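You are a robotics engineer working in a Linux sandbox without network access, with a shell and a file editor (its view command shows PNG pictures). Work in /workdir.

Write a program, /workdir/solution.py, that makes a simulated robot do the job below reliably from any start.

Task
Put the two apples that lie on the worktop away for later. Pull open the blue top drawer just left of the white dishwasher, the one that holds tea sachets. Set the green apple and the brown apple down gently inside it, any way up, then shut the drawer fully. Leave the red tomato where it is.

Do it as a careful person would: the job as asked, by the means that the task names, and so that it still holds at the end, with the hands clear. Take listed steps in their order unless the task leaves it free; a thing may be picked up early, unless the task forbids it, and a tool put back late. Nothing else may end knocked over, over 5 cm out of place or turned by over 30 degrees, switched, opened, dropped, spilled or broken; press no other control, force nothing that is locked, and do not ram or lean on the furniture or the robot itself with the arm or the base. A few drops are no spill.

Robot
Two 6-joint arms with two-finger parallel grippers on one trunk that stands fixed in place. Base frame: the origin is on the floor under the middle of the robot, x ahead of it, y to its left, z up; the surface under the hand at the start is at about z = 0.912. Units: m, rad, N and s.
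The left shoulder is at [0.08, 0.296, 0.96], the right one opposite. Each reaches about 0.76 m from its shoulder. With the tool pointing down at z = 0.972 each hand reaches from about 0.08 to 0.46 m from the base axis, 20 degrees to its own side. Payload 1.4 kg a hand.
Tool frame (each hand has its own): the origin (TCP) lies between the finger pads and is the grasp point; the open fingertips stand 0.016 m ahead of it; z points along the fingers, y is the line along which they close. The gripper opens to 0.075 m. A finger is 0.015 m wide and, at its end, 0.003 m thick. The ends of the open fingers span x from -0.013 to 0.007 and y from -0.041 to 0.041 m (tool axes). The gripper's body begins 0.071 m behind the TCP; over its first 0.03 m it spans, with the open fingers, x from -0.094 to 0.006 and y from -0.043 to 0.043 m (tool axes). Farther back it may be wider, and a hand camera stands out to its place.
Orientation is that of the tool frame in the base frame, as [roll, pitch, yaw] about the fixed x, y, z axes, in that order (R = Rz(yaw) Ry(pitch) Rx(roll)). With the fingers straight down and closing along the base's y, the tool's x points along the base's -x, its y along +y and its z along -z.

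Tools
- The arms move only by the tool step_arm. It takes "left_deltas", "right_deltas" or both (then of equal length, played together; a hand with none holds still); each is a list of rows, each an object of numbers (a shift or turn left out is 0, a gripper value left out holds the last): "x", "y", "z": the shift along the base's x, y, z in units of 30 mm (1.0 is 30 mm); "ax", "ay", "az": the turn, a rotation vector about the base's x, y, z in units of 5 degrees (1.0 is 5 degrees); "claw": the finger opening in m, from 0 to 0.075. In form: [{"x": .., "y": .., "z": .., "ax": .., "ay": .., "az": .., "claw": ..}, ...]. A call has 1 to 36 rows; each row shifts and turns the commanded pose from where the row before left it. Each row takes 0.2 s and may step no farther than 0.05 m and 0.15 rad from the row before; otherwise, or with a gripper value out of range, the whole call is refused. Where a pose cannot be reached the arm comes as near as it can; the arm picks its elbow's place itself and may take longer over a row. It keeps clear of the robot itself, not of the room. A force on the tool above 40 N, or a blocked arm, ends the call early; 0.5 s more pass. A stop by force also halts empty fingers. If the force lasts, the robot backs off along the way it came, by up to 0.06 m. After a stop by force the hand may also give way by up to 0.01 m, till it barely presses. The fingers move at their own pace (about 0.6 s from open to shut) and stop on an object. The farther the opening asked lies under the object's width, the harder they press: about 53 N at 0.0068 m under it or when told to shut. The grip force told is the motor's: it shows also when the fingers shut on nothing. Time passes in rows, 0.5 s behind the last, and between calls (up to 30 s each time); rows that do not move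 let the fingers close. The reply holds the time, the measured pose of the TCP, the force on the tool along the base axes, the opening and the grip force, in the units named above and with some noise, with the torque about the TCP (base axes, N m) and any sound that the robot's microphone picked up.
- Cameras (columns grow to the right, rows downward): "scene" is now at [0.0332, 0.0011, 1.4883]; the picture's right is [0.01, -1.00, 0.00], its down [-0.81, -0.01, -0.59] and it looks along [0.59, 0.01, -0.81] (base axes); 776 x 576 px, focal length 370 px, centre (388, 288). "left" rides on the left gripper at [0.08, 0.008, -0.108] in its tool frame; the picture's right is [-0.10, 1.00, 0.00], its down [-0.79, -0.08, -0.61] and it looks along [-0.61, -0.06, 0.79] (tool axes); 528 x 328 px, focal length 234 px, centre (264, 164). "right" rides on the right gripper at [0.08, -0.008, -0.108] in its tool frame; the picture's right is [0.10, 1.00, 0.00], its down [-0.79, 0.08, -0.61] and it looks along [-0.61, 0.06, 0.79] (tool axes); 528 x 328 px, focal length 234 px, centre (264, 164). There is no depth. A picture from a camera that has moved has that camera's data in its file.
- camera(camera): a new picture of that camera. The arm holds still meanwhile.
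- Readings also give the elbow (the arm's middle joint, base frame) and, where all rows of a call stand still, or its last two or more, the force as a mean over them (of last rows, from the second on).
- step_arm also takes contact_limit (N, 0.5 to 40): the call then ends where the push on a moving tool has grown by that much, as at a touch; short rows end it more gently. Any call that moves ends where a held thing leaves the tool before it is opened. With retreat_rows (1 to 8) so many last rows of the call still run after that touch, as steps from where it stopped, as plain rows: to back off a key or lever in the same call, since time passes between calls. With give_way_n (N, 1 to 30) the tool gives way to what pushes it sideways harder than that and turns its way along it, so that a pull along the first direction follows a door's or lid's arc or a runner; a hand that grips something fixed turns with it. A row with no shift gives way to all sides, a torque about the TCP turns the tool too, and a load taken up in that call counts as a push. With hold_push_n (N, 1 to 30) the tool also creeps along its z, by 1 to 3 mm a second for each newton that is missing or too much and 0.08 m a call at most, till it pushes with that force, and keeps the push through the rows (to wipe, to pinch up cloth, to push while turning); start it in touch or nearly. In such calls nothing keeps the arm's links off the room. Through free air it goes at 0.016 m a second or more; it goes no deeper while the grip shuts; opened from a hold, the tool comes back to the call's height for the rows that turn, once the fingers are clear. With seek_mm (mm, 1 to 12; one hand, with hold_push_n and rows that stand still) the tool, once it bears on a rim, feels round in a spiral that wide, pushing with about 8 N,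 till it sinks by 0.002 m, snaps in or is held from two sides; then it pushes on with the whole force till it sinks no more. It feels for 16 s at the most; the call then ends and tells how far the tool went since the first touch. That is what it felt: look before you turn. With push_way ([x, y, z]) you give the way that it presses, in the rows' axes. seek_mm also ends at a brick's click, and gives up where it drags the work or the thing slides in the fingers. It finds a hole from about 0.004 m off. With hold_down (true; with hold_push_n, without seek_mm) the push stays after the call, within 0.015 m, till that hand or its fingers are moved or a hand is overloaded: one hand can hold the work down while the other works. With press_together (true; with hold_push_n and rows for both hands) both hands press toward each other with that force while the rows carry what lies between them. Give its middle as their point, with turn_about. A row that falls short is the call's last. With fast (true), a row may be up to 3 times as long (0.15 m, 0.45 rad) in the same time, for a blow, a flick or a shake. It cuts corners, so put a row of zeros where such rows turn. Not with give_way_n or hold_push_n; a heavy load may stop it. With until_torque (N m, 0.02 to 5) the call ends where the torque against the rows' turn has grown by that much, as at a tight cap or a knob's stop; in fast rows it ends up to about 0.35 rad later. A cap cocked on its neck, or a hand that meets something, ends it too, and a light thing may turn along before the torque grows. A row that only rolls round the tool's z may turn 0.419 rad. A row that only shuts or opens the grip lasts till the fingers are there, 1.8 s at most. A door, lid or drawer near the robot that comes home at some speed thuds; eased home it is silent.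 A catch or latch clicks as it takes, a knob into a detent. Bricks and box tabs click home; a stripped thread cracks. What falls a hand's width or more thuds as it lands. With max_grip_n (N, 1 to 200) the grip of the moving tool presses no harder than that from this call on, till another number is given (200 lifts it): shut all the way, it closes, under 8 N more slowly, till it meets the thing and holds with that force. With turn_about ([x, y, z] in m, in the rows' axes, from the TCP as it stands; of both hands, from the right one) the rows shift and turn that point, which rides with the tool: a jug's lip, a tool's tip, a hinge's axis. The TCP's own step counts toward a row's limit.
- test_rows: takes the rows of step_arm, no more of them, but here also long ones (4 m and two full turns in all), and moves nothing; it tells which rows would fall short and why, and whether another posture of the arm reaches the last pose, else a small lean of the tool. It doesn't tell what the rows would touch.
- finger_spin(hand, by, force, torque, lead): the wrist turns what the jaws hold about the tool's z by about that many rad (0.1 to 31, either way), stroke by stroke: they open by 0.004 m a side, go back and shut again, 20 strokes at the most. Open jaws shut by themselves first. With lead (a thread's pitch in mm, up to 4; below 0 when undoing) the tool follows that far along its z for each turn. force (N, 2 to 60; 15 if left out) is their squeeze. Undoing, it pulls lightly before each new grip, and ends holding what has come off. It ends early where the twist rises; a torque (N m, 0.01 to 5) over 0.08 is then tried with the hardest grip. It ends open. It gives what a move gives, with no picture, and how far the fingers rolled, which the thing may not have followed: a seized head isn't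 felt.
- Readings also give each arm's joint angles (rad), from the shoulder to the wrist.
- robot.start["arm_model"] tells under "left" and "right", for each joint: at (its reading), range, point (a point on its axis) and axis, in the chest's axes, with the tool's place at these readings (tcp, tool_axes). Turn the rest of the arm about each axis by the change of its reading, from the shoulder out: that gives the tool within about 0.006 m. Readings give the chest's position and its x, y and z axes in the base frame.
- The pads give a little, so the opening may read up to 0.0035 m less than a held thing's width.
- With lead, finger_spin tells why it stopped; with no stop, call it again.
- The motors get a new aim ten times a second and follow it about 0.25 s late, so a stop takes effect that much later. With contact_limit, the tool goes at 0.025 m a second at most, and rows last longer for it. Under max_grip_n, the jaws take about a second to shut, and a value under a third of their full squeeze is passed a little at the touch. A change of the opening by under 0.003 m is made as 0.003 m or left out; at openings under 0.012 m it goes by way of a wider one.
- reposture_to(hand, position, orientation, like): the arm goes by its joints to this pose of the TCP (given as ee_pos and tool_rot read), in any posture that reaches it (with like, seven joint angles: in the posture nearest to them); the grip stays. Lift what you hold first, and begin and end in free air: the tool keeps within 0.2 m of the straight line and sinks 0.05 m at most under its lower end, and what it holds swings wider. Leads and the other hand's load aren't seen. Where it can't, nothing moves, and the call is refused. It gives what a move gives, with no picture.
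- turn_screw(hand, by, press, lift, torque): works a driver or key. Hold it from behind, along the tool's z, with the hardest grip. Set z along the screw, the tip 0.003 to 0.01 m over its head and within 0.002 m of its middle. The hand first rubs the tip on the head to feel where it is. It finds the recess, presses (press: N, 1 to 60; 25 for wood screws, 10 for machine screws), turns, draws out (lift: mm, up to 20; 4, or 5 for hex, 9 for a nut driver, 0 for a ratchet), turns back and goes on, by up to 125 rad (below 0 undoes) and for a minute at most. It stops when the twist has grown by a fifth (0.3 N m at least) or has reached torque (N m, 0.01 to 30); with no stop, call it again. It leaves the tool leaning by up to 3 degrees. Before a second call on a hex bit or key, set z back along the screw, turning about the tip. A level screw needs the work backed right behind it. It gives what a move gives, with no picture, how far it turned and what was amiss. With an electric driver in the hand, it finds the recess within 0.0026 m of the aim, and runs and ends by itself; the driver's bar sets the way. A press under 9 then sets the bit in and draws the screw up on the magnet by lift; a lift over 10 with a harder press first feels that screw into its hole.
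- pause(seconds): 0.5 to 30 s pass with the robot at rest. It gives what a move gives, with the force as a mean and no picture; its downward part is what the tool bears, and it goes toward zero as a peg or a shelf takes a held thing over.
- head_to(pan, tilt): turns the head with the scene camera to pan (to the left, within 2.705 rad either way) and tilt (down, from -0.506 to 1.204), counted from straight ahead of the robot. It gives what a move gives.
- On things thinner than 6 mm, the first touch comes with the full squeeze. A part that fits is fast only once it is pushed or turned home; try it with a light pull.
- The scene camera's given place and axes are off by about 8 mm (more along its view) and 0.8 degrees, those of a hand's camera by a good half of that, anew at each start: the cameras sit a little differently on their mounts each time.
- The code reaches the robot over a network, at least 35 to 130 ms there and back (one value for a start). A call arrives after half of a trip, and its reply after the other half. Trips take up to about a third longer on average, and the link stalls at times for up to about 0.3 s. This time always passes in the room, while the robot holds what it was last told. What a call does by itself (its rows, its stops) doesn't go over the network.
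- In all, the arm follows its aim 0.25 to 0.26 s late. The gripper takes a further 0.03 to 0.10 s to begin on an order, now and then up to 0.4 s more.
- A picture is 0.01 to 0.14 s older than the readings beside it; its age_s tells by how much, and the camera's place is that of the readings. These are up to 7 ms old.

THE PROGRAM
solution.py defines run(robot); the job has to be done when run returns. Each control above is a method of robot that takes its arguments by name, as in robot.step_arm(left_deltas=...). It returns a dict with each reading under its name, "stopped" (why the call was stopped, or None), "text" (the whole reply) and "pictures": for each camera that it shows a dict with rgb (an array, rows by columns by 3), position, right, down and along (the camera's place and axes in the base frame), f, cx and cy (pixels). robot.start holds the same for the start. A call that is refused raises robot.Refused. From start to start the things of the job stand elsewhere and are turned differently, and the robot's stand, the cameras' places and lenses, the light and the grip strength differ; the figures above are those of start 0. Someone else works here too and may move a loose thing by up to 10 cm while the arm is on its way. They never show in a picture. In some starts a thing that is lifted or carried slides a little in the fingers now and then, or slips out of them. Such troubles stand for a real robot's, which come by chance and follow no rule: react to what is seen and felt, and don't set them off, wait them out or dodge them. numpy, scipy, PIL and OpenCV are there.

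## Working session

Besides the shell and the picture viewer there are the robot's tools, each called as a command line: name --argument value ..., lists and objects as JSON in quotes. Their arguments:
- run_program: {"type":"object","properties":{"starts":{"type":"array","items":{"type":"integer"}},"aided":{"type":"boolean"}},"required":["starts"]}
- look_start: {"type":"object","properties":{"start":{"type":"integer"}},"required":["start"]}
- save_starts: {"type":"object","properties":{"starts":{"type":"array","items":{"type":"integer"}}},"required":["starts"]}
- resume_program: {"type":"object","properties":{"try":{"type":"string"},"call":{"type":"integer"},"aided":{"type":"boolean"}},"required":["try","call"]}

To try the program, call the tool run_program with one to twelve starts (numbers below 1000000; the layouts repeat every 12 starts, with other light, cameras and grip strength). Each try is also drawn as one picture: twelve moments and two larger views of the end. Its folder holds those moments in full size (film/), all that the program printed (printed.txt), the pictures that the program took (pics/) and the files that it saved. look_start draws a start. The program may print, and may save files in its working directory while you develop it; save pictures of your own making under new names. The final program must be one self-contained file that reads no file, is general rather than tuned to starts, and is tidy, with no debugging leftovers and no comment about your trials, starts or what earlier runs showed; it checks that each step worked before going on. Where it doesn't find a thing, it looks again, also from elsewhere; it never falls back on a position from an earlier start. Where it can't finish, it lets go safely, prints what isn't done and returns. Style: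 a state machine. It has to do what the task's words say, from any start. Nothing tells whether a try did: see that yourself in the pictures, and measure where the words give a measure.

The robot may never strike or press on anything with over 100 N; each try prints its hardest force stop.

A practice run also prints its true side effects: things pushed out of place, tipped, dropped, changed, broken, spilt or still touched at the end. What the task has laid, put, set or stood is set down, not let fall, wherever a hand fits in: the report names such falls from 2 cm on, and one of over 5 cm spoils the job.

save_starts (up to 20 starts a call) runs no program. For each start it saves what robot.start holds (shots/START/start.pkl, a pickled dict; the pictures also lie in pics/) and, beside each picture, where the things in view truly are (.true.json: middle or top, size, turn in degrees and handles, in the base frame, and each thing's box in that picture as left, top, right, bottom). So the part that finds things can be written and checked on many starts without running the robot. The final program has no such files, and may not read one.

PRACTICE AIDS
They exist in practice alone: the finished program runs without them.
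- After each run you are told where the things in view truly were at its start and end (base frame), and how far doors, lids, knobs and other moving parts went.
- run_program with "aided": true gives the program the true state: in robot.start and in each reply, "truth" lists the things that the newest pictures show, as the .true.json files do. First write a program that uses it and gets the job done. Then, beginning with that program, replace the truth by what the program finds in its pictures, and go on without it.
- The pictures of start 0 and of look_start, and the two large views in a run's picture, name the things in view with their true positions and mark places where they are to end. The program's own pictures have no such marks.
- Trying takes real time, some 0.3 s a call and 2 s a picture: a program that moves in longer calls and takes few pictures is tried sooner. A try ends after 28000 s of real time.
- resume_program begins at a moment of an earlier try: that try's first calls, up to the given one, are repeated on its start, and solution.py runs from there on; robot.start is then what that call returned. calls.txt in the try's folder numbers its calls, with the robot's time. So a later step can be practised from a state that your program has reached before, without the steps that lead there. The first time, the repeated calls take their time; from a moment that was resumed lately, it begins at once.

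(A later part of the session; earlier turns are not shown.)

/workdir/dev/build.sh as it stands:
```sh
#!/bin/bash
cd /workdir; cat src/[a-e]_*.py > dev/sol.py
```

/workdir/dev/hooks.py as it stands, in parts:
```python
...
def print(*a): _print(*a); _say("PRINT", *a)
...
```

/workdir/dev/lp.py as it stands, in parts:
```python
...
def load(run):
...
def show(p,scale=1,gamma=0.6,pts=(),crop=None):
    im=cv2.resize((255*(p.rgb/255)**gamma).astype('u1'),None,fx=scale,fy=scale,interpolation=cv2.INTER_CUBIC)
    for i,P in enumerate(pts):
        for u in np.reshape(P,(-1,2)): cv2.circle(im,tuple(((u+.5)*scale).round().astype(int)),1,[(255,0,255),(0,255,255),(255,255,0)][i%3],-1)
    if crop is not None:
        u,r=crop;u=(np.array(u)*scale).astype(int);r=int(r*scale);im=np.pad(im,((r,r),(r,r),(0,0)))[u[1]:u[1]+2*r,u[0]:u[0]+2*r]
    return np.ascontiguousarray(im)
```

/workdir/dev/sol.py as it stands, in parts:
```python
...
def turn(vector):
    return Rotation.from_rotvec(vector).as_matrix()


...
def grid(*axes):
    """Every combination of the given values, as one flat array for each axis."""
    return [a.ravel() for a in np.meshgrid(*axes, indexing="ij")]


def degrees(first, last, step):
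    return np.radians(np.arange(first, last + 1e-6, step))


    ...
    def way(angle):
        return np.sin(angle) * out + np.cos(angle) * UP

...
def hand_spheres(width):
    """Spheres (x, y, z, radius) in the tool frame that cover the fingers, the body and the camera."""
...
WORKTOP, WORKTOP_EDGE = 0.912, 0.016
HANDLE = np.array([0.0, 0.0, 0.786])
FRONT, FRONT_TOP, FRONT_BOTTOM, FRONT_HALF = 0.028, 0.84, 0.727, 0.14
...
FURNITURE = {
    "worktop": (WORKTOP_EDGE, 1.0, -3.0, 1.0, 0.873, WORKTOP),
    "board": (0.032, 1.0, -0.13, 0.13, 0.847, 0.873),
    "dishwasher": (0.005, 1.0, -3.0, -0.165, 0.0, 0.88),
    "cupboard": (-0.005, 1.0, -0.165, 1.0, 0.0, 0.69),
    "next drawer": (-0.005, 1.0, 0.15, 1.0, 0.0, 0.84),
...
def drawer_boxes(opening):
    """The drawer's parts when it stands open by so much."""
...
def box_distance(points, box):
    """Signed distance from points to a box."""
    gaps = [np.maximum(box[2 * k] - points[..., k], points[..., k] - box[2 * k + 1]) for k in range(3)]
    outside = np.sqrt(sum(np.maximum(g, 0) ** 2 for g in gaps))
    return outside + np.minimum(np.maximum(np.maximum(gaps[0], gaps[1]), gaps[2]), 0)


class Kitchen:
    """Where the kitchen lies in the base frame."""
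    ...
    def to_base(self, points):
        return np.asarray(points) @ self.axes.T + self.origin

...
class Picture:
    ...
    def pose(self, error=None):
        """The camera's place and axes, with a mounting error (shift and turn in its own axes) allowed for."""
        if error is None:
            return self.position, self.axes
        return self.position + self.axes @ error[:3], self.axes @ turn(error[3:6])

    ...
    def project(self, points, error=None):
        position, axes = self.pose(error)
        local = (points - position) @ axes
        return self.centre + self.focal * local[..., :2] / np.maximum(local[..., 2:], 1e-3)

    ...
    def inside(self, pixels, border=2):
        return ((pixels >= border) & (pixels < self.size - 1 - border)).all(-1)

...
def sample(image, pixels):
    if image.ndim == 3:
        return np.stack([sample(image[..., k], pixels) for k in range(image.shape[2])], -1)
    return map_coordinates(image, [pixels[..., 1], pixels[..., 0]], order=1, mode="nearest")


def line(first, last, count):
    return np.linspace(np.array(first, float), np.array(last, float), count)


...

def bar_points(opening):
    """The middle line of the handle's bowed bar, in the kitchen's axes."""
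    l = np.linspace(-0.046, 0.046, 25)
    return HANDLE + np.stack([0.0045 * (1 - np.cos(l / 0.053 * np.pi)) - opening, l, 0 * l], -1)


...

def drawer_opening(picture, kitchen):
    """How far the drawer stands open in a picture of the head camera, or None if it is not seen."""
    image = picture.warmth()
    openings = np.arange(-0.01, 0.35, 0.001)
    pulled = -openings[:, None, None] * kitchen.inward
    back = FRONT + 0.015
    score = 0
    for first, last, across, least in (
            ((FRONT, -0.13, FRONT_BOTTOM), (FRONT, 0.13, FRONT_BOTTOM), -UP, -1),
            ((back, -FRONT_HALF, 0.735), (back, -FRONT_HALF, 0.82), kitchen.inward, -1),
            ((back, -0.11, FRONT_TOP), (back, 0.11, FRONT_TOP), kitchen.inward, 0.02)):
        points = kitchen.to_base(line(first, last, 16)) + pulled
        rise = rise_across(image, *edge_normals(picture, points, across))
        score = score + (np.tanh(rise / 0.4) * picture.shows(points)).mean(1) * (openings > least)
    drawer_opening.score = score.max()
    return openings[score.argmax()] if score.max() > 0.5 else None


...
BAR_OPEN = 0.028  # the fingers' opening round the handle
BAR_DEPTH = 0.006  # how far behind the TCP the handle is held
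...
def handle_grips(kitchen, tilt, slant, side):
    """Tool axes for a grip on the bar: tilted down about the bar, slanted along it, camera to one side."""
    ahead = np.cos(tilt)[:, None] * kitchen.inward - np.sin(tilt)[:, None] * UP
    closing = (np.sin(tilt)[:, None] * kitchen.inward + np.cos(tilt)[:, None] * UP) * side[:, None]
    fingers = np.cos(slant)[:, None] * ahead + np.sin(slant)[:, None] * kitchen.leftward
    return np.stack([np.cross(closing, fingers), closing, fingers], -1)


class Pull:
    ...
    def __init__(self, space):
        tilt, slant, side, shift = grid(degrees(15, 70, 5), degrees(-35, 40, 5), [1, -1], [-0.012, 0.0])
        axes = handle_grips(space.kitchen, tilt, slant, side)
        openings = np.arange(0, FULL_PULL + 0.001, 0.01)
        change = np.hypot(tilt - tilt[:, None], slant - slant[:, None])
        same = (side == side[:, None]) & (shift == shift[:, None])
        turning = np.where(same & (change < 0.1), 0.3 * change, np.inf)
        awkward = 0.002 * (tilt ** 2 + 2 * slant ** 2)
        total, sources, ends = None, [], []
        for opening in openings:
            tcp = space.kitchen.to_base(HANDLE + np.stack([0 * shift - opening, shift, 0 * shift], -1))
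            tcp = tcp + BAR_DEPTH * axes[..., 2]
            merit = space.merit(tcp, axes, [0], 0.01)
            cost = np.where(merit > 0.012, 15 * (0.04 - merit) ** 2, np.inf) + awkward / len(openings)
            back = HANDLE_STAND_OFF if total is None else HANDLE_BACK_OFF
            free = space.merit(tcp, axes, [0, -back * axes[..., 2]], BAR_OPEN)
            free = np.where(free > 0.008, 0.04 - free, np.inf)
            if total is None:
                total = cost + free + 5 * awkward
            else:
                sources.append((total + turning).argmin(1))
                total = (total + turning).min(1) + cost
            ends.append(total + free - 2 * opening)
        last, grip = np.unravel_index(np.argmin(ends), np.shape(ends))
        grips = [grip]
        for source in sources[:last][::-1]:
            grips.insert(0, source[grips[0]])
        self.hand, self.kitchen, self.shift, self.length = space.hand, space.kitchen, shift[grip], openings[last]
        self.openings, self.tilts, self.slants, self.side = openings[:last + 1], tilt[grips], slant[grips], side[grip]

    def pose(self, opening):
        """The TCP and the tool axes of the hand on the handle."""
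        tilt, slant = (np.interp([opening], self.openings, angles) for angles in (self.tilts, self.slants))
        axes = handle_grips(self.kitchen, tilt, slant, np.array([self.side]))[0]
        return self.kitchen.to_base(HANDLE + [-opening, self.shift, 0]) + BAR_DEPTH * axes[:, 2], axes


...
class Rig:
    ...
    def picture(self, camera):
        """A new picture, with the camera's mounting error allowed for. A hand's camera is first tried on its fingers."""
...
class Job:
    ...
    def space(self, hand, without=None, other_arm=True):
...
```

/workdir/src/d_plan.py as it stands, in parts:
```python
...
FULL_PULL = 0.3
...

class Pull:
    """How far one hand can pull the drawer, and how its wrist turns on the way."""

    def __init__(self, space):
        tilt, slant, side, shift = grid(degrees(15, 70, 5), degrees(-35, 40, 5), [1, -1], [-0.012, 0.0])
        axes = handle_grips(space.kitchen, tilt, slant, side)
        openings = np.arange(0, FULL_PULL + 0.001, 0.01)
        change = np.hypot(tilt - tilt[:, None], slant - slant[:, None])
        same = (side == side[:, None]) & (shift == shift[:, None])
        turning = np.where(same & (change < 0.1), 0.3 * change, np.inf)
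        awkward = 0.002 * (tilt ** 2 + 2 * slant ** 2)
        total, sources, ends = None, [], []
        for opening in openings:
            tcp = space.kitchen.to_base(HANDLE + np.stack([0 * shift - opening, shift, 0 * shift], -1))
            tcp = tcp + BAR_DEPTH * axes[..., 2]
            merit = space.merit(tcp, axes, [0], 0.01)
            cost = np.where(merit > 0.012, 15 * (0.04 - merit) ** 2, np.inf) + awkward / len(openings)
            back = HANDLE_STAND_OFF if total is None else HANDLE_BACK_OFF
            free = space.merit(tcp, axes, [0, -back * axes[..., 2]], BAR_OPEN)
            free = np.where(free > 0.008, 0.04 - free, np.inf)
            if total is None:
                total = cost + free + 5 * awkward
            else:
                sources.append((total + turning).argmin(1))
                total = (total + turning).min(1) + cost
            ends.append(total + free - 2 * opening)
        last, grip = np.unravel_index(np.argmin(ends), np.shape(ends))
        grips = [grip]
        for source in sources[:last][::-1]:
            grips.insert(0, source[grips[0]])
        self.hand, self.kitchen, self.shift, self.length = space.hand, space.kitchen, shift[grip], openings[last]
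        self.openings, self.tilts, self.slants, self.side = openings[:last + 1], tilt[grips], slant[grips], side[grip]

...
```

```bash
cd /workdir; cat dev/hooks.py dev/sm.py dev/hp.py dev/t8.py dev/lp.py; ls runs
```

```text
# ======================= development logging (not part of the final program) =======================
import pickle as _pickle, time as _time, sys as _sys, traceback as _tb
np.set_printoptions(precision=4, suppress=True, linewidth=200)
_LOG = open("log.txt", "w"); _PICS = []; _JOB = [None]
_print = print
def _say(*a): _print(" ".join(map(str, a)).replace("np.float64", "").replace("np.float32", "").replace("array", ""), file=_LOG, flush=True)
def print(*a): _print(*a); _say("PRINT", *a)
class _Spy:
    def __init__(s, r): s.r = r; s.start = r.start; s.Refused = r.Refused; s.n = 0; s.last = r.start
    def __getattr__(s, name):
        f = getattr(s.r, name)
        def call(**kw):
            out = f(**kw); s.n += 1; j = _JOB[0]; k = j.kitchen
            fr = _sys._getframe(1); names = []
            while fr and len(names) < 3:
                if fr.f_locals.get("self") is j: names.append(fr.f_code.co_name)
                fr = fr.f_back
            tag = f"{s.n} {'<'.join(names[:-1] if names[-1]=='run' else names)}"
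            if name == "camera":
                tr = {t["name"]: t for t in out.get("truth", [])}
                _PICS.append(dict(n=s.n, tag=tag, camera=kw["camera"], shot=out["pictures"][kw["camera"]], truth=tr, readings={a: b for a, b in s.last.items() if a not in ("pictures", "truth")},
                                  kitchen=k and (k.origin, k.heading), mounting=dict(j.rig.mounting), opening=j.opening, fruit=dict(j.fruit), offset=np.array(j.handle_offset)))
                _say(tag, "camera", kw["camera"], k and [(n[:6], k.from_base(np.array(t["centre"])).round(3).tolist()) for n, t in tr.items() if "apple" in n or n == "toaster drawer"])
            else:
                for h in HANDS:
                    rows = kw.get(h + "_deltas")
                    if rows:
                        d = np.array([[r.get(a, 0) for a in "xyz"] for r in rows]).sum(0) * 0.03
                        p = np.array(out[h + "_ee_pos"]); dp = p - s.last[h + "_ee_pos"]
                        _say(tag, f"t{out['t']:.0f}", h[0], len(rows), "at", k.from_base(p), "cmd", (d @ k.axes * 1000).round(1), "got", (dp @ k.axes * 1000).round(1), "F", (np.array(out[h + "_contact_force"]) @ k.axes).round(0),
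                             "w", out[h + "_width"], out[h + "_grip_force"], {a: b for a, b in kw.items() if "deltas" not in a} or "", out["stopped"] or "", out.get("sound") or "")
                if name != "test_rows": s.last = out
            return out
        return call
def _watch(name, show):
    f = globals()[name]
    def g(*a, **kw):
        t = _time.process_time(); out = f(*a, **kw); _say("   ", name, show(out, *a), f"{_time.process_time() - t:.1f}s"); return out
    globals()[name] = g
_kb = lambda v: None if v is None else _JOB[0].kitchen.from_base(v)
_watch("find_kitchen", lambda o, *a: (o[0].origin, np.degrees(o[0].heading), o[2]))
_watch("hand_mounting", lambda o, *a: (o[0][:3] * 1000, o[1]))
_watch("fruit_on_worktop", lambda o, *a: {n: _kb(v) for n, v in o.items()})
_watch("apple_near", lambda o, *a: (_kb(o), None if o is None else (o - _JOB[0].rig.pose(_JOB[0].hand)[0]) @ _JOB[0].rig.pose(_JOB[0].hand)[1], getattr(apple_near, "score", "")))
_watch("handle_shift", lambda o, *a: (o, getattr(handle_shift, "score", "")))
_watch("drawer_gap", lambda o, *a: (o, getattr(drawer_gap, "score", "")))
_watch("apples_in_drawer", lambda o, *a: ({n: _kb(v) for n, v in o.items()}, getattr(apples_in_drawer, "score", "")))
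_watch("drawer_opening", lambda o, *a: (o, _JOB[0].opening))
_watch("drawer_spot", lambda o, *a: (a[0].hand, _kb(o[0]), round(o[1], 3)))
_watch("relay_spot", lambda o, *a: (a[0].hand, _kb(o[0]), round(o[1], 3)))
_watch("route", lambda o, *a: None if o is None else (o[-1].round(2), round(float(a[0].clearance(o, *a[3:]).min()), 3)))
def run(robot):
    job = _JOB[0] = Job(_Spy(robot))
    try:
        job.run()
    except Exception:
        _say(_tb.format_exc()); print(_tb.format_exc()[-600:])
    finally:
        _pickle.dump(_PICS, open("pics.pkl", "wb"))
import sys,glob,re
for d in sorted(glob.glob(f'/workdir/runs/{sys.argv[1]}*'),key=lambda d:(d[:17],int(d.split('start')[-1]))):
    L=open(d+'/log.txt').read().split('\n');print('==',d.split('/')[-1],len(L))
    last=None;prev=''
    for i,l in enumerate(L):
        if l.startswith('PRINT') or 'Traceback' in l: print('  ',i+1,l[6:150])
        m=re.match(r'\d+ (\S+) t\d+ (.) \d+ at \[(.*?)\] cmd .*F \[(.*?)\] w (\S+)',l)
        if m:
            F=[float(x) for x in m[4].split()]
            if sum(x*x for x in F)>24**2 and 'push_drawer' not in l: print('   big F',i+1,l[:140])
            if m[1].startswith('lower_and') and float(m[5])>0.07: print('   released',m[2],m[3],'w',prev)
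            if 'max_grip_n\': 200' in l: print('   bar',m[3],m[5])
            prev=m[5]
        if 'look camera' in l:
            t=re.findall(r"\('(\w+)', (\[.*?\])\)",l);t=' '.join(a[0]+b for a,b in t)
            if t!=last: print('     ',t)
            last=t
from lp import *
def handle_pics(pats=('008','009','012')):
    out=[]
    for pat in pats:
        for d in sorted(glob.glob(f'/workdir/runs/{pat}*/pics.pkl')):
            for e in load(d):
                if 'take_handle' in e['tag']: e['run']=d.split('/')[3];out.append(e)
    return out
if __name__=='__main__':
    H=handle_pics();print([(e['run'],e['n'],round(e['opening'],2)) for e in H])
    pickle.dump(H,open('hp.pkl','wb'))
    seen=set();ims=[]
    for e in H:
        key=(e['run'],e['opening']>0.05)
        if key in seen: continue
        seen.add(key);p=e['p'];w=p.warmth();B=np.clip((w-np.percentile(w,12)-0.1)/0.3,0,1)
        ims.append(np.hstack([show(p,0.8,0.5),cv2.cvtColor(cv2.resize((B*255).astype('u1'),None,fx=0.8,fy=0.8),cv2.COLOR_GRAY2RGB)]))
    ims+=[0*ims[0]]*(len(ims)%2)
    cv2.imwrite('m1.png',np.vstack([np.hstack(ims[i:i+2]) for i in range(0,len(ims),2)])[...,::-1])
from tk import *
for s in (1,0,6,2,5):
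    k=K(s);p=Pull(Space('left',k,None,[]));sp=Space('left',k,None,[])
    print(s,'pull',p.length,np.degrees(p.tilts[::2]).round(),np.degrees(p.slants[::2]).round(),p.side,p.shift)
    print('  clear',np.array([sp.clearance(joints_for('left',*p.pose(o))[0],0.01) for o in p.openings[::2]]).round(3))
    for o in (0,p.length):
        m,r=body('left',joints_for('left',*p.pose(o))[0],0.01)
        c={n:box_distance(k.from_base(m),b)-r for n,b in FURNITURE.items()};c['plate']=box_distance(m,TRUNK[0])-r
        print('    ',o,[(n,round(float(c[n].min()),3),int(c[n].argmin())) for n in sorted(c,key=lambda n:c[n].min())[:2]],joints_for('left',*p.pose(o))[0].round(2))
from tk import *
def load(run):
    out=[]
    for e in pickle.load(open(glob.glob(f'/workdir/runs/{run}*/pics.pkl')[0] if '/' not in run else run,'rb')):
        if e['kitchen'] is None: continue
        e['k']=Kitchen(*e['kitchen'][0][:2],e['kitchen'][1]);out.append(e)
    for e in out:
        p=mk(e['readings'],e['shot']) if e['camera']=='scene' else Picture(e['shot'])
        e['raw']=Picture(e['shot']);p.remount(out[-1]['mounting'][e['camera']]);e['p']=p
    return out
def show(p,scale=1,gamma=0.6,pts=(),crop=None):
    im=cv2.resize((255*(p.rgb/255)**gamma).astype('u1'),None,fx=scale,fy=scale,interpolation=cv2.INTER_CUBIC)
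    for i,P in enumerate(pts):
        for u in np.reshape(P,(-1,2)): cv2.circle(im,tuple(((u+.5)*scale).round().astype(int)),1,[(255,0,255),(0,255,255),(255,255,0)][i%3],-1)
    if crop is not None:
        u,r=crop;u=(np.array(u)*scale).astype(int);r=int(r*scale);im=np.pad(im,((r,r),(r,r),(0,0)))[u[1]:u[1]+2*r,u[0]:u[0]+2*r]
    return np.ascontiguousarray(im)
002_start2
003_start5
004_start0
005_start0
006_start0
007_start24
007_start25
007_start26
007_start29
007_start30
007_start34
008_start0
009_start11
009_start2
009_start5
009_start6
010_start5
011_start5
012_start1
012_start3
012_start4
012_start7
012_start8
012_start9
```

```bash
cd /workdir/dev; cat tk.py t5.py | head -70; cat > t9.py <<'E'
from tk import *
k=Kitchen(0,0,0)
print('panel clearance (mm) of non-tip spheres / tips; rows tilt, cols slant')
sl=np.arange(-10,45,5)
for side in (1,-1):
  print('side',side,sl)
  for t in range(15,75,5):
    ax=handle_grips(k,np.radians(t+0*sl),np.radians(sl),side+0*sl)
    tcp=HANDLE+BAR_DEPTH*ax[:,:,2]
    S=hand_spheres(BAR_OPEN)
    m=tcp[:,None]+S[:,:3]@np.swapaxes(ax,1,2)
    c=box_distance(m,drawer_boxes(0)['front'])-S[:,3]
    w=box_distance(m,FURNITURE['worktop'])-S[:,3]
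    tip=S[:,2]>-0.005
    print(t,(c[:,~tip].min(1)*1000).round().astype(int),(c[:,tip].min(1)*1000).round().astype(int),(w.min(1)*1000).round().astype(int))
E
./build.sh; python3 t9.py
```

```text
from sol import *
from util import room,truth,pickle,mont,loadpic
import time,glob,sys
np.set_printoptions(precision=4,suppress=True,linewidth=170)
def K(s):
    o,R=room(s);return Kitchen(o[0],o[1],np.arctan2(R[1,0],R[0,0]))
def pose(r,h): return np.array(r[h+'_ee_pos']),Rotation.from_euler('xyz',r[h+'_tool_rot']).as_matrix()
def mk(r,shot):
    p=Picture(shot);b=[body(h,joints_for(h,*pose(r,h))[0],OPEN) for h in HANDS]
    p.screen=(np.vstack([x[0] for x in b]),np.concatenate([x[1] for x in b]));return p
def sets():
    for s in (24,25,26,29,30,34):
        st,L=pickle.load(open(f'../runs/007_start{s}/log.pkl','rb'))
        yield s,[mk(st,st['pictures']['scene'])]+[mk(r,c['pictures']['scene']) for r,c in L]
    for s in range(20):
        st=pickle.load(open(f'../shots/{s}/start.pkl','rb'));yield s,[mk(st,st['pictures']['scene'])]
def draw(p,k,err):
    im=cv2.resize((255*(p.rgb/255)**0.7).astype('u1'),None,fx=1,fy=1)
    for pts,a,r in edge_points(k):
        for u,s in zip(p.project(pts,err),p.shows(pts)):
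            if s: cv2.circle(im,tuple(np.round(u).astype(int)),1,(255,0,255),-1)
    return im
if __name__=='__main__':
  for s,P in sets():
    t=time.time();r=rough_kitchen(P);t1=time.time();k,err,sh=find_kitchen(P);T=K(s)
    print(s,'rough',T.from_base(r.origin)[:2],round(np.degrees(r.heading-T.heading),1),'fine',T.from_base(k.origin)[:2],round(np.degrees(k.heading-T.heading),2),'err',(err[:3]*1000).round(),np.degrees(err[3:]).round(2),round(sh,2),round(t1-t,1),round(time.time()-t1,1))
    if s==29: mont([draw(p,k,err) for p in P[1:]],'m1.png',3,620)
from tk import *
for s in (1,0,6,2,5):
    k=K(s);t=time.time();P={h:Pull(Space(h,k,None,[])) for h in HANDS};p=P['left']
    print(s,'pull',p.length,P['right'].length,np.degrees(p.tilts).round(),np.degrees(p.slants).round(),p.side,p.shift,round(time.time()-t,1))
    sp=Space('left',k,None,[]);print('  clear',np.array([sp.clearance(joints_for('left',*p.pose(o))[0],0.01) for o in p.openings]).round(3))
    for h in HANDS:
        t=time.time();sp=Space(h,k,p.length,[]);spot,m=drawer_spot(sp,p.length,False)
        if m<-1: print('  ',h,'none');continue
        a,ms=put_merits(sp,spot);sp2=Space(h,k,p.length,[np.append(spot,0.033)]);s2,m2=drawer_spot(sp2,p.length,True);a2,ms2=put_merits(sp2,s2)
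        print('  ',h,k.from_base(spot).round(2),round(m,3),round(ms.max(),3),'dip',np.degrees(-np.arcsin(a[ms.argmax(),2,2])).round(),k.from_base(s2).round(2),round(m2,3),np.degrees(-np.arcsin(a2[ms2.argmax(),2,2])).round(),round(time.time()-t,1))
    t=time.time();spot,m=relay_spot(Space('right',k,p.length,[]),Space('left',k,p.length,[]));a,ms=pick_merits(Space('left',k,p.length,[]),spot);print('   relay',k.from_base(spot),m,np.degrees(-np.arcsin(a[ms.argmax(),2,2])).round(),round(time.time()-t,1))
for s in range(12):
    k=K(s);T=truth(s);o=[]
    for n in ('greening apple','russet apple'):
        if n in T:
            for h in HANDS:
                a,ms=pick_merits(Space(h,k,0.22,[np.append(T[m]['centre'],0.033) for m in ('greening apple','russet apple','plum tomato') if m in T and m!=n]),np.array(T[n]['centre'])+0.004*UP);o.append((h[0],round(float(ms.max()),3)))
    print(s,o)
panel clearance (mm) of non-tip spheres / tips; rows tilt, cols slant
side 1 [-10  -5   0   5  10  15  20  25  30  35  40]
15 [26 26 27 24 22 20 18 16 14 12  4] [2 2 3 2 2 2 2 2 2 2 3] [58 58 59 57 55 52 48 45 44 44 42]
20 [24 24 25 23 21 19 16 14 12  9  0] [2 2 2 2 1 1 1 1 1 2 2] [54 54 55 53 50 47 45 43 43 41 41]
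25 [22 23 23 21 19 17 15 13 11  6 -3] [1 1 2 1 1 1 0 1 1 1 2] [50 50 51 48 46 43 42 42 40 40 41]
30 [20 21 21 19 17 15 13 12 10  3 -5] [1 1 1 1 0 0 0 0 0 1 1] [45 45 46 44 42 40 40 38 37 38 37]
35 [19 19 19 18 16 14 12 10  8  0 -8] [1 1 1 1 0 0 0 0 0 1 1] [40 41 41 39 37 37 36 34 35 35 35]
40 [ 17  17  18  16  14  13  11   9   4  -3 -10] [1 1 1 1 0 0 0 0 0 1 1] [36 36 36 34 33 33 31 31 31 31 32]
45 [ 15  16  16  15  13  11  10   8   1  -5 -11] [1 1 1 1 1 0 0 0 1 1 1] [30 30 30 29 29 27 27 27 27 28 27]
50 [14 14 15 13 12 10  9  4 -2 -8 -9] [1 1 2 1 1 1 1 1 1 1 2] [24 24 24 24 23 22 22 22 23 22 22]
55 [ 13  13  13  12  11   9   6   1  -4 -10  -9] [2 2 2 2 2 2 2 2 2 2 2] [19 19 19 19 17 17 17 18 17 17 18]
60 [ 11  11  12  11   9   7   2  -2  -7 -11 -10] [3 3 3 3 3 2 2 2 3 3 3] [13 13 14 12 11 11 12 11 11 12 14]
65 [  9   9  10   8   6   3  -1  -5  -9 -10 -11] [4 4 4 4 4 3 3 3 4 4 4] [ 7  7  7  5  5  5  5  6  6  8 11]
70 [  5   5   6   3   1  -2  -5  -8 -11 -10 -13] [5 5 5 5 5 5 5 5 5 5 4] [-1 -1 -1 -1 -1 -1 -1  1  3  6 10]
side -1 [-10  -5   0   5  10  15  20  25  30  35  40]
15 [22 24 27 26 26 25 25 24 23 23 22] [2 2 3 2 2 2 2 3 3 4 4] [55 57 59 58 58 57 57 56 56 55 54]
20 [21 23 25 24 24 23 23 22 22 21 20] [1 2 2 2 2 2 2 2 2 3 3] [50 53 55 54 54 54 53 53 52 51 49]
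25 [19 21 23 23 22 22 21 21 20 19 19] [1 1 2 1 1 1 1 1 2 2 3] [46 48 51 50 50 49 49 48 47 46 46]
30 [17 19 21 21 20 20 19 19 18 18 17] [0 1 1 1 1 1 1 1 1 2 2] [42 44 46 45 45 45 44 44 43 43 41]
35 [16 18 19 19 19 18 18 17 17 16 16] [0 1 1 1 1 1 1 1 1 2 2] [37 39 41 41 40 40 40 39 38 38 37]
40 [14 16 18 17 17 17 16 16 15 15 14] [0 1 1 1 1 1 1 1 1 2 2] [33 34 36 36 36 35 35 34 33 33 33]
45 [13 15 16 16 15 15 15 14 14 13 13] [1 1 1 1 1 1 1 1 1 2 2] [29 29 30 30 30 30 29 29 29 29 30]
50 [12 13 15 14 14 14 13 13 12 12 12] [1 1 2 1 1 1 1 1 2 2 3] [23 24 24 24 24 24 24 24 25 24 24]
55 [11 12 13 13 13 12 12 12 11 11 10] [2 2 2 2 2 2 2 2 2 3 3] [17 19 19 19 19 19 19 19 19 18 17]
60 [ 9 11 12 11 11 11 11 10 10  9  8] [3 3 3 3 3 3 3 3 3 3 4] [11 12 14 13 13 13 13 13 12 12 11]
65 [ 6  8 10  9  9  9  8  7  7  6  5] [4 4 4 4 4 4 4 4 4 4 5] [5 5 7 7 7 7 6 6 5 5 6]
70 [1 3 6 5 5 4 4 3 2 2 1] [5 5 5 5 5 5 5 5 5 5 6] [-1 -1 -1 -1 -1 -1 -1 -1 -1  0  1]
```

View /workdir/dev/m1.png

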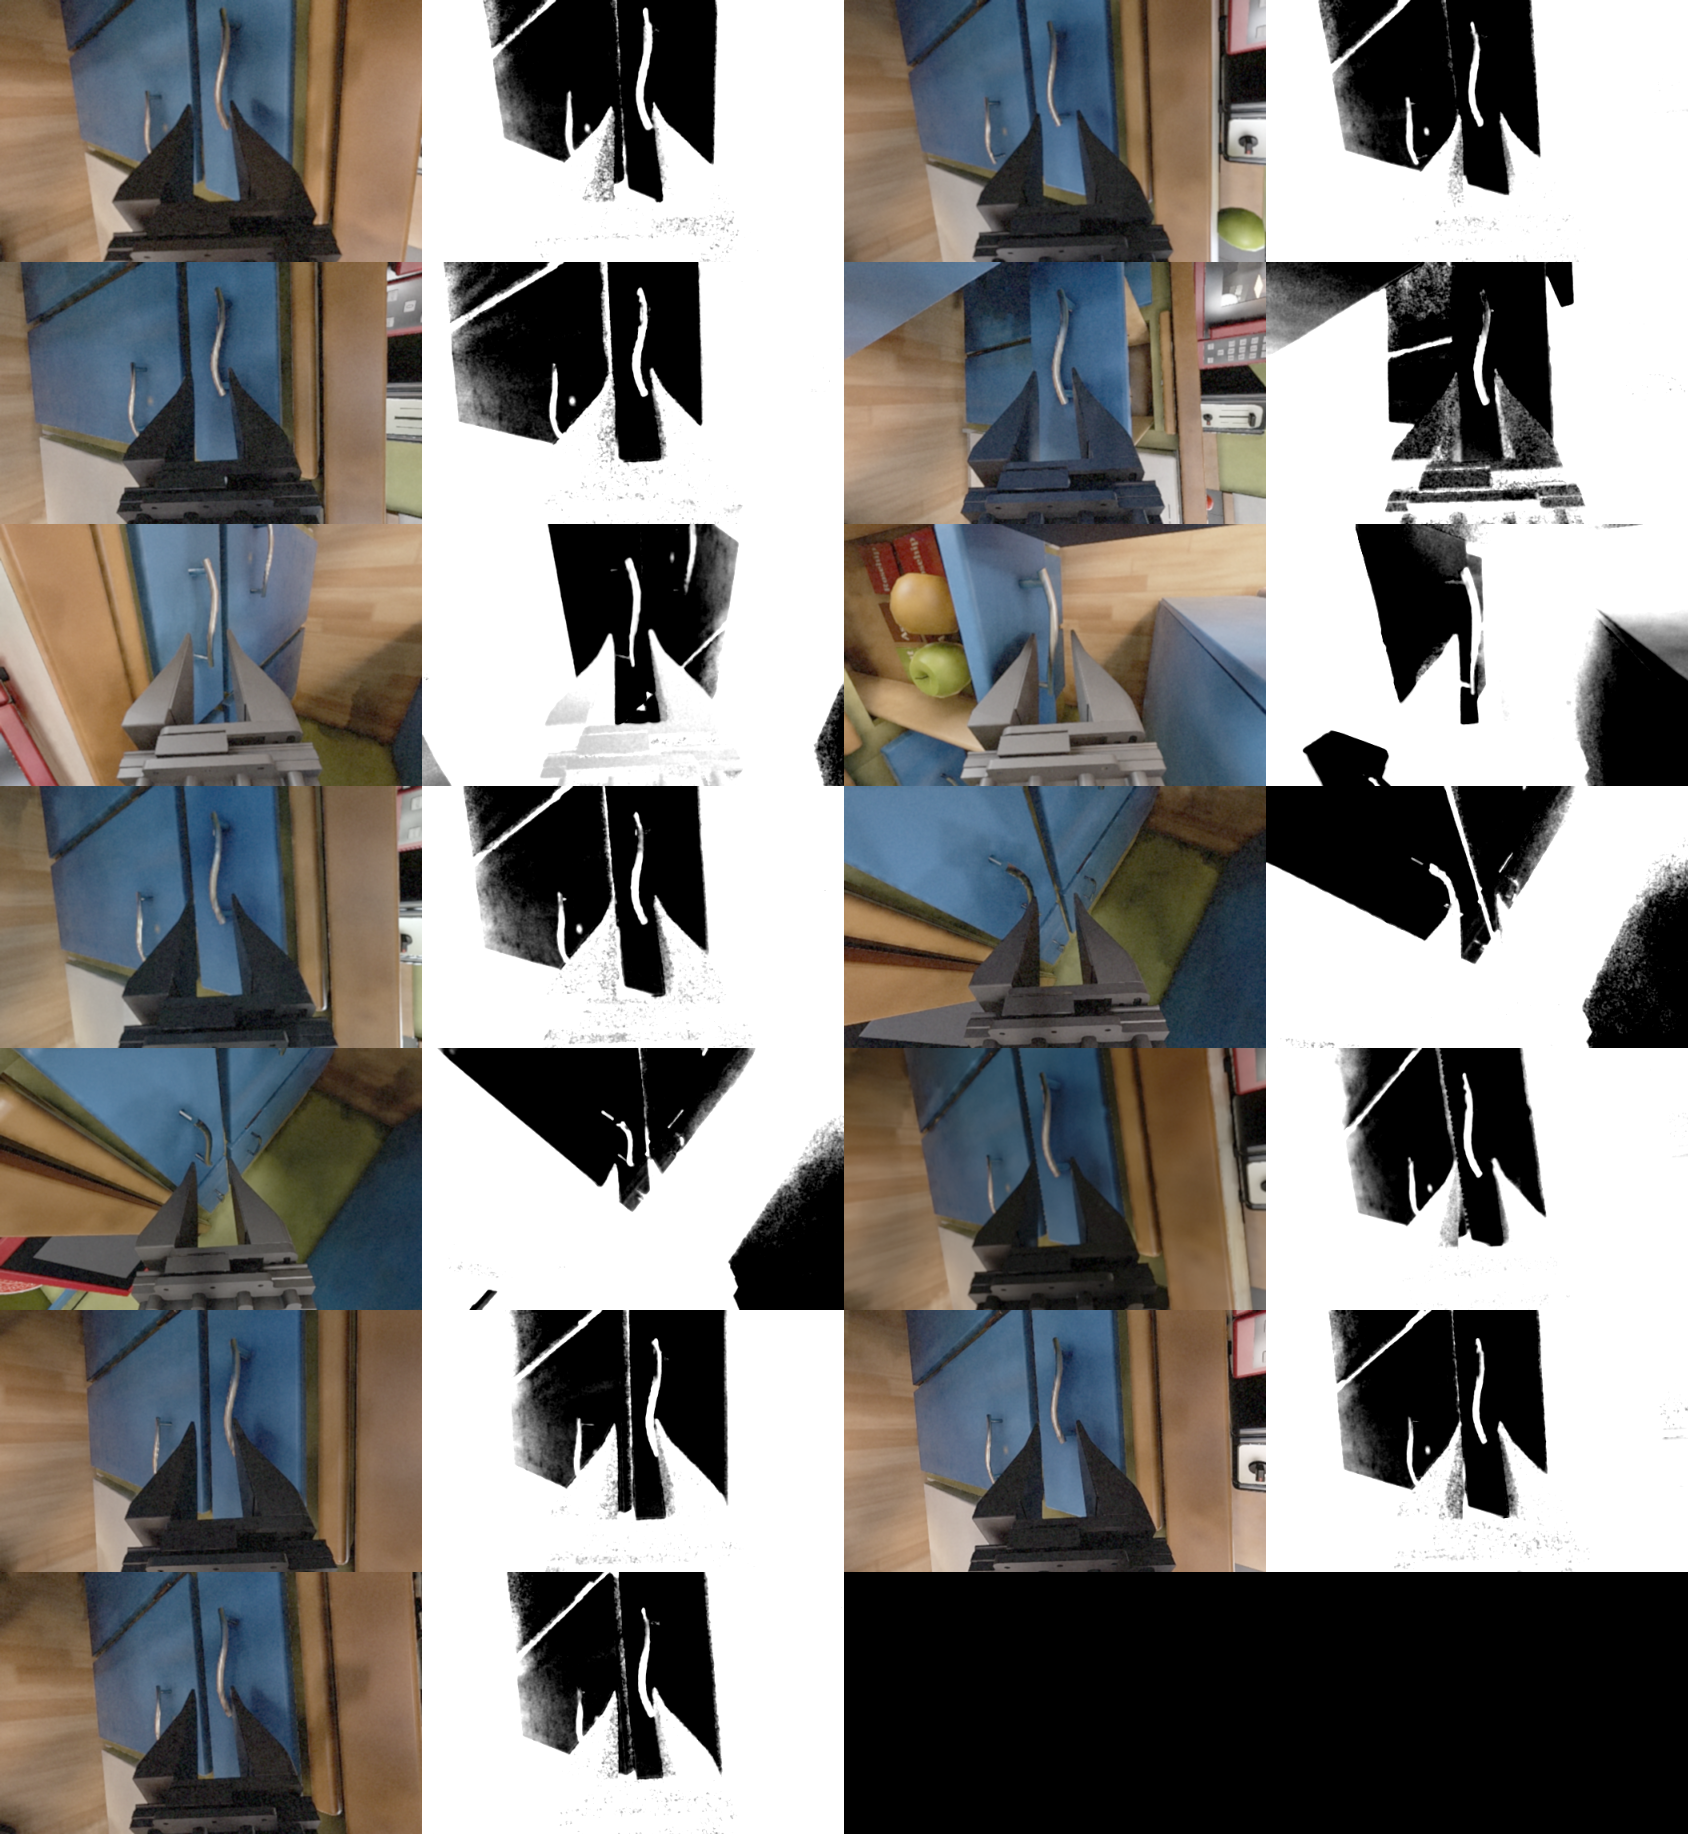

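```bash
cd /workdir; python3 - <<'E'
import re
s=open('src/d_plan.py').read()
old=s[s.index("class Pull:"):s.index("        openings = np.arange(0, FULL_PULL")]
new='''def front_clearance(kitchen, axes):
    """How far the open fingers, but for their tips, stay from the drawer's front with the handle between them."""
    spheres = hand_spheres(BAR_OPEN)
    spheres = spheres[spheres[:, 2] < -0.02]
    middles = HANDLE + (spheres[:, :3] + [0, 0, BAR_DEPTH]) @ np.swapaxes(axes, -1, -2) @ kitchen.axes
    return (box_distance(middles, drawer_boxes(0)["front"]) - spheres[:, 3]).min(-1)


class Pull:
    """How far one hand can pull the drawer, and how its wrist turns on the way. Its camera faces the bar."""

    def __init__(self, space):
        tilt, slant, side, shift = grid(degrees(10, 70, 5), degrees(-5, 35, 5), [1, -1], [-0.012, 0.0])
        slant = slant * side
        free = front_clearance(space.kitchen, handle_grips(space.kitchen, tilt + 0.05, slant + 0.09 * side, side)) > 0
        tilt, slant, side, shift = tilt[free], slant[free], side[free], shift[free]
        axes = handle_grips(space.kitchen, tilt, slant, side)
'''
s=s.replace(old,new)
open('src/d_plan.py','w').write(s)
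E
cd dev; ./build.sh; python3 t8.py
```

```text
1 pull 0.24 [55. 55. 55. 55. 55. 55. 55. 55. 55. 55. 55. 55. 55.] [0. 0. 0. 0. 0. 0. 0. 0. 0. 0. 0. 0. 0.] 1 -0.012
  clear [0.022 0.041 0.06  0.06  0.06  0.06  0.06  0.055 0.049 0.044 0.04  0.037 0.034]
     0 [('worktop', 0.022, 59), ('frame', 0.027, 14)] [-0.53  1.13  1.06  0.35 -0.15  1.78]
     0.24 [('pantry handle', 0.034, 4), ('pantry', 0.039, 74)] [-0.33  0.47  2.37 -0.26 -0.26  1.95]
0 pull 0.23 [55. 55. 55. 55. 55. 55. 55. 55. 55. 55. 55. 55.] [10. 10. 10. 10. 10. 10. 10. 10. 10. 10. 10. 10.] 1 -0.012
  clear [0.017 0.035 0.055 0.06  0.06  0.06  0.06  0.06  0.06  0.06  0.06  0.051]
     0 [('worktop', 0.017, 59), ('frame', 0.026, 14)] [-0.49  1.19  0.98  0.34  0.    1.81]
     0.23 [('pantry', 0.041, 74), ('pantry handle', 0.069, 4)] [-0.29  0.55  2.29 -0.32 -0.12  1.98]
6 pull 0.23 [30. 30. 30. 30. 30. 30. 30. 30. 30. 30. 30. 30.] [30. 30. 30. 30. 30. 30. 30. 30. 30. 30. 30. 30.] 1 -0.012
  clear [0.022 0.041 0.055 0.06  0.06  0.06  0.06  0.06  0.06  0.05  0.033 0.019]
     0 [('frame', 0.022, 14), ('board', 0.031, 59)] [-0.59  1.42  0.88 -0.26  0.35  1.68]
     0.23 [('pantry', 0.014, 74), ('plate', 0.103, 9)] [-0.46  0.9   2.27 -1.14  0.23  1.74]
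2 pull 0.23 [25. 25. 25. 25. 25. 25. 25. 25. 25. 25. 25. 25.] [30. 30. 30. 30. 30. 30. 30. 30. 30. 30. 30. 30.] 1 -0.012
  clear [0.022 0.042 0.057 0.06  0.06  0.06  0.06  0.06  0.06  0.045 0.029 0.016]
     0 [('frame', 0.022, 14), ('dishwasher', 0.033, 59)] [-0.5   1.5   0.8  -0.33  0.26  1.69]
     0.23 [('pantry', 0.013, 74), ('plate', 0.099, 0)] [-0.32  0.97  2.2  -1.22  0.1   1.76]
5 pull 0.14 [60. 60. 60. 60. 60. 60. 60. 60.] [5. 5. 5. 5. 5. 5. 5. 5.] -1 -0.012
  clear [0.014 0.034 0.054 0.06  0.06  0.058 0.038 0.018]
     0 [('worktop', 0.014, 63), ('frame', 0.028, 15)] [ 0.71  0.48  2.26 -0.06 -0.26 -0.94]
     0.14 [('plate', 0.018, 74), ('pantry', 0.071, 4)] [ 1.11  0.26  2.59 -0.05 -0.42 -0.56]
```

```bash
cd /workdir; python3 - <<'E'
s=open('src/d_plan.py').read()
s=s.replace("degrees(10, 70, 5), degrees(-5, 35, 5), [1, -1]","degrees(10, 70, 5), degrees(-25, 35, 5), [1, -1]")
s=s.replace("total = cost + free + 5 * awkward","total = cost + free + 5 * awkward + 0.2 * np.maximum(-side * slant, 0)")
open('src/d_plan.py','w').write(s)
s=open('src/c_things.py').read()
old=s[s.index("def bar_points"):s.index("def drawer_opening")]
new='''def bar_points(l):
    """Points on the middle line of the handle's bowed bar, from the handle's middle, in the kitchen's axes."""
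    return np.stack([0.0045 * (1 - np.cos(np.clip(l / BAR_HALF, -1, 1) * np.pi)), l, 0 * l], -1)


def front_marks(across):
    """Pairs of points across the outlines of the bar and the front's top: one off the blue paint and one on it."""
    bar = bar_points(np.linspace(-0.045, 0.045, 11))
    ends = np.repeat([-1, 1], 3)
    top = line((FRONT + 0.017, -0.13, FRONT_TOP), (FRONT + 0.017, 0.13, FRONT_TOP), 14) - HANDLE
    return np.array([np.vstack([bar, bar, bar_points(ends * (BAR_HALF - 0.004)), top + 0.004 * across]),
                     np.vstack([bar + 0.008 * across, bar - 0.008 * across, bar_points(ends * (BAR_HALF + 0.004)),
                                top - 0.004 * across])])


def finger_mask(picture, tcp, axes, width):
    """1 where the hand's own fingers are in its camera's picture."""
    mask = np.zeros(picture.rgb.shape[:2], np.uint8)
    spheres = hand_spheres(width)
    for side in (-1, 1):
        outer = spheres[(side * spheres[:, 1] > 0) & (spheres[:, 2] > -0.07), :3]
        corners = np.vstack([outer + [0, side * 0.003, 0.002], outer * [1, 0, 1] + [0, side * (width / 2 - 0.001), 0]])
        cv2.fillConvexPoly(mask, cv2.convexHull(np.int32(picture.project(tcp + corners @ axes.T))), 1)
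    return mask


def handle_near(picture, kitchen, hand_pose, expected, reach):
    """Where a hand's camera sees the handle's middle, within about `reach` of where it is expected, or None.

    The arm's readings are off by some degrees too, so the front is also turned till its outlines fit."""
    warmth = picture.warmth()
    unpainted = np.clip((warmth - np.percentile(warmth, 12) - 0.1) / 0.3, 0, 1)
    hidden = finger_mask(picture, *hand_pose, BAR_OPEN)
    across = hand_pose[1][:, 1] @ kitchen.axes
    marks = front_marks(across * np.sign(across[2])) @ kitchen.axes.T
    prior = np.array([reach / 2] * 3 + [0.06] * 3)
    random = np.random.default_rng(0)
    mean, spread = np.zeros(6), np.diag(prior ** 2)
    for blur in np.geomspace(6, 1.5, 12):
        image = cv2.GaussianBlur(unpainted, (0, 0), blur)
        tries = random.multivariate_normal(mean, spread, 2500)
        pixels = picture.project(expected + tries[:, None, None, :3] + marks @ turn(tries[:, 3:])[:, None])
        shown = (picture.inside(pixels) & (sample(hidden, pixels) == 0)).all(1)
        values = sample(image, pixels)
        fit = np.where(shown, values[:, 0] - values[:, 1], 0.4).mean(-1)
        order = (0.003 * ((tries / prior) ** 2).sum(-1) - fit).argsort()[:100]
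        mean, spread = tries[order].mean(0), 1.5 * np.cov(tries[order].T)
    handle_near.score = (fit[order].mean(), np.degrees(mean[3:] @ hand_pose[1]), picture.project(expected + mean[:3] + marks @ turn(mean[3:])), hidden)
    return expected + mean[:3] if fit[order].mean() > 0.5 else None


'''
s=s.replace(old,new)
open('src/c_things.py','w').write(s)
s=open('src/a_geom.py').read()
s=s.replace("HANDLE = np.array([0.0, 0.0, 0.786])","HANDLE, BAR_HALF = np.array([0.0, 0.0, 0.786]), 0.053")
open('src/a_geom.py','w').write(s)
E
cd dev; ./build.sh; python3 t8.py | tail -4; cat > hf.py <<'E'
from lp import *
import sol
H=pickle.load(open('hp.pkl','rb'));ims=[];cnt={}
for e in H:
    p,k=e['p'],e['k'];hp=pose(e['readings'],'left');ex=k.to_base(HANDLE-[e['opening'],0,0])
    key=(e['run'],e['opening']>0.05);cnt[key]=cnt.get(key,0)+1
    if cnt[key]>int(sys.argv[1]): continue
    t=time.time();o=handle_near(p,k,hp,ex,0.03);sc=handle_near.score
    print(e['run'],e['n'],round(e['opening'],2),None if o is None else ((o-ex)@hp[1]*1000).round(),round(sc[0],2),sc[1].round(1),'rel',None if o is None else ((o-hp[0])@hp[1]*1000).round(),round(time.time()-t,1))
    if cnt[key]<3:
        im=show(p,1,0.5,pts=sc[2]);c,_=cv2.findContours(sc[3],0,1);cv2.drawContours(im,c,-1,(0,255,0));ims.append(im[:250,110:420])
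ims+=[0*ims[0]]*(-len(ims)%6)
cv2.imwrite('m1.png',np.vstack([np.hstack(ims[i:i+6]) for i in range(0,len(ims),6)])[...,::-1])
E
python3 hf.py 4
```

```text
5 pull 0.14 [60. 60. 60. 60. 60. 60. 60. 60.] [-0. -0. -0. -0. -0. -0. -0. -0.] -1 -0.012
  clear [0.014 0.034 0.054 0.06  0.06  0.054 0.034 0.015]
     0 [('worktop', 0.014, 63), ('frame', 0.028, 13)] [ 0.74  0.52  2.19  0.03 -0.34 -0.9 ]
     0.14 [('plate', 0.015, 74), ('pantry', 0.064, 4)] [ 1.13  0.31  2.51  0.07 -0.47 -0.5 ]
008_start0 13 0.0 [-12.   8.  12.] 0.79 [ 1.9  8.4 -6.8] rel [ 1.  9. 78.] 0.8
008_start0 16 0.0 [-13.   6.  13.] 0.82 [ 3.3  3.6 -5.6] rel [-6.  3. 48.] 0.7
009_start11 15 -0.0 [-13. -10.  32.] 0.76 [ 2.1  8.1 -2.7] rel [-2. -8. 98.] 0.7
009_start11 17 -0.0 [-10. -10.  33.] 0.8 [ 2.6  7.4 -3.7] rel [ 1. -2. 72.] 0.6
009_start2 14 -0.0 [-9. 10.  9.] 0.74 [ 0.6  7.9 -8.3] rel [ 0. 10. 76.] 0.6
009_start2 17 -0.0 [-9.  8. 12.] 0.82 [ 1.7  7.3 -7.4] rel [-1. -1. 48.] 0.7
009_start2 30 -0.0 [-9.  8. 16.] 0.79 [ 3.   8.4 -6.3] rel [ 1. -0. 82.] 0.7
009_start2 33 -0.0 [-11.   8.  13.] 0.83 [ 2.7  7.8 -7.1] rel [-2.  3. 49.] 0.7
009_start2 212 0.3 [-20.   3.  -1.] 0.66 [ 1.9  3.8 -3.1] rel [-10.   4.  50.] 0.7
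009_start5 14 -0.0 [-7.  4. 10.] 0.78 [ 2.3 -2.  -5.2] rel [-9.  4. 70.] 0.7
009_start5 16 -0.0 [-7.  3.  9.] 0.77 [ 1.8 -1.5 -5.5] rel [-6. -3. 37.] 0.7
009_start5 106 0.21 None 0.46 [-0.1 -1.1  1.3] rel None 0.7
009_start6 14 -0.0 [-32.   1.   7.] 0.69 [4.3 3.9 1.1] rel [-23.   0.  74.] 0.8
009_start6 17 -0.0 [-17.   1.  14.] 0.78 [ 3.3  6.9 -3.7] rel [-8. -3. 49.] 0.8
012_start1 14 -0.0 [ -7. -21. -21.] 0.68 [-7.1 -1.4  2.6] rel [-15. -22.  44.] 0.7
012_start1 16 -0.0 [ -7. -16. -23.] 0.59 [-8.2  0.8  4.3] rel [-15. -18.  13.] 0.7
012_start1 27 -0.0 [ -6. -28.  -8.] 0.76 [-15.5  -4.6   4.1] rel [-17. -32.  57.] 0.7
012_start1 29 -0.0 None 0.48 [-5.6 -0.6 -0.1] rel None 0.7
012_start3 14 -0.0 None 0.48 [ 1.6 -2.3 -1.7] rel None 0.7
012_start3 17 -0.0 None 0.48 [ 0.5 -1.7 -0.4] rel None 0.6
012_start4 14 -0.0 [-14. -11.  25.] 0.79 [-0.2  8.2  0.8] rel [-2. -9. 89.] 0.7
012_start4 17 -0.0 [-10. -10.  23.] 0.79 [-1.9  9.5 -0.9] rel [-1. -3. 59.] 0.7
012_start7 14 -0.0 [-41.  12. -17.] 0.7 [ 2.5  0.2 -0.6] rel [-29.  13.  48.] 0.7
012_start7 19 -0.0 [-15.   9.   4.] 0.75 [ 2.   4.4 -6.4] rel [-4. -9. 44.] 0.7
012_start7 28 -0.0 [-19.  14.   2.] 0.79 [ 3.9  5.9 -5.9] rel [-8.  4. 68.] 0.7
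012_start7 31 -0.0 [-16.  10.   3.] 0.78 [ 5.1  4.9 -4.5] rel [-5. -7. 41.] 0.6
012_start8 14 -0.0 [-19.  -3.  23.] 0.76 [ 3.6  7.6 -3. ] rel [-8. -3. 89.] 0.7
012_start8 17 -0.0 [-18.  -3.  23.] 0.79 [ 4.5  8.  -2. ] rel [-8. -1. 57.] 0.7
012_start9 14 -0.0 [-35.   9.  -6.] 0.7 [2.4 1.7 2.6] rel [-23.   8.  59.] 0.7
012_start9 17 -0.0 [-15.   5.   7.] 0.79 [ 3.1  7.6 -2.2] rel [-5. -4. 43.] 0.7
012_start9 31 -0.0 [-32.   8.  -3.] 0.72 [3.1 4.6 1.4] rel [-16.  10.  84.] 0.7
012_start9 33 -0.0 [-17.   6.   9.] 0.78 [ 4.2  8.9 -0.5] rel [ 1. -4. 69.] 0.7
```

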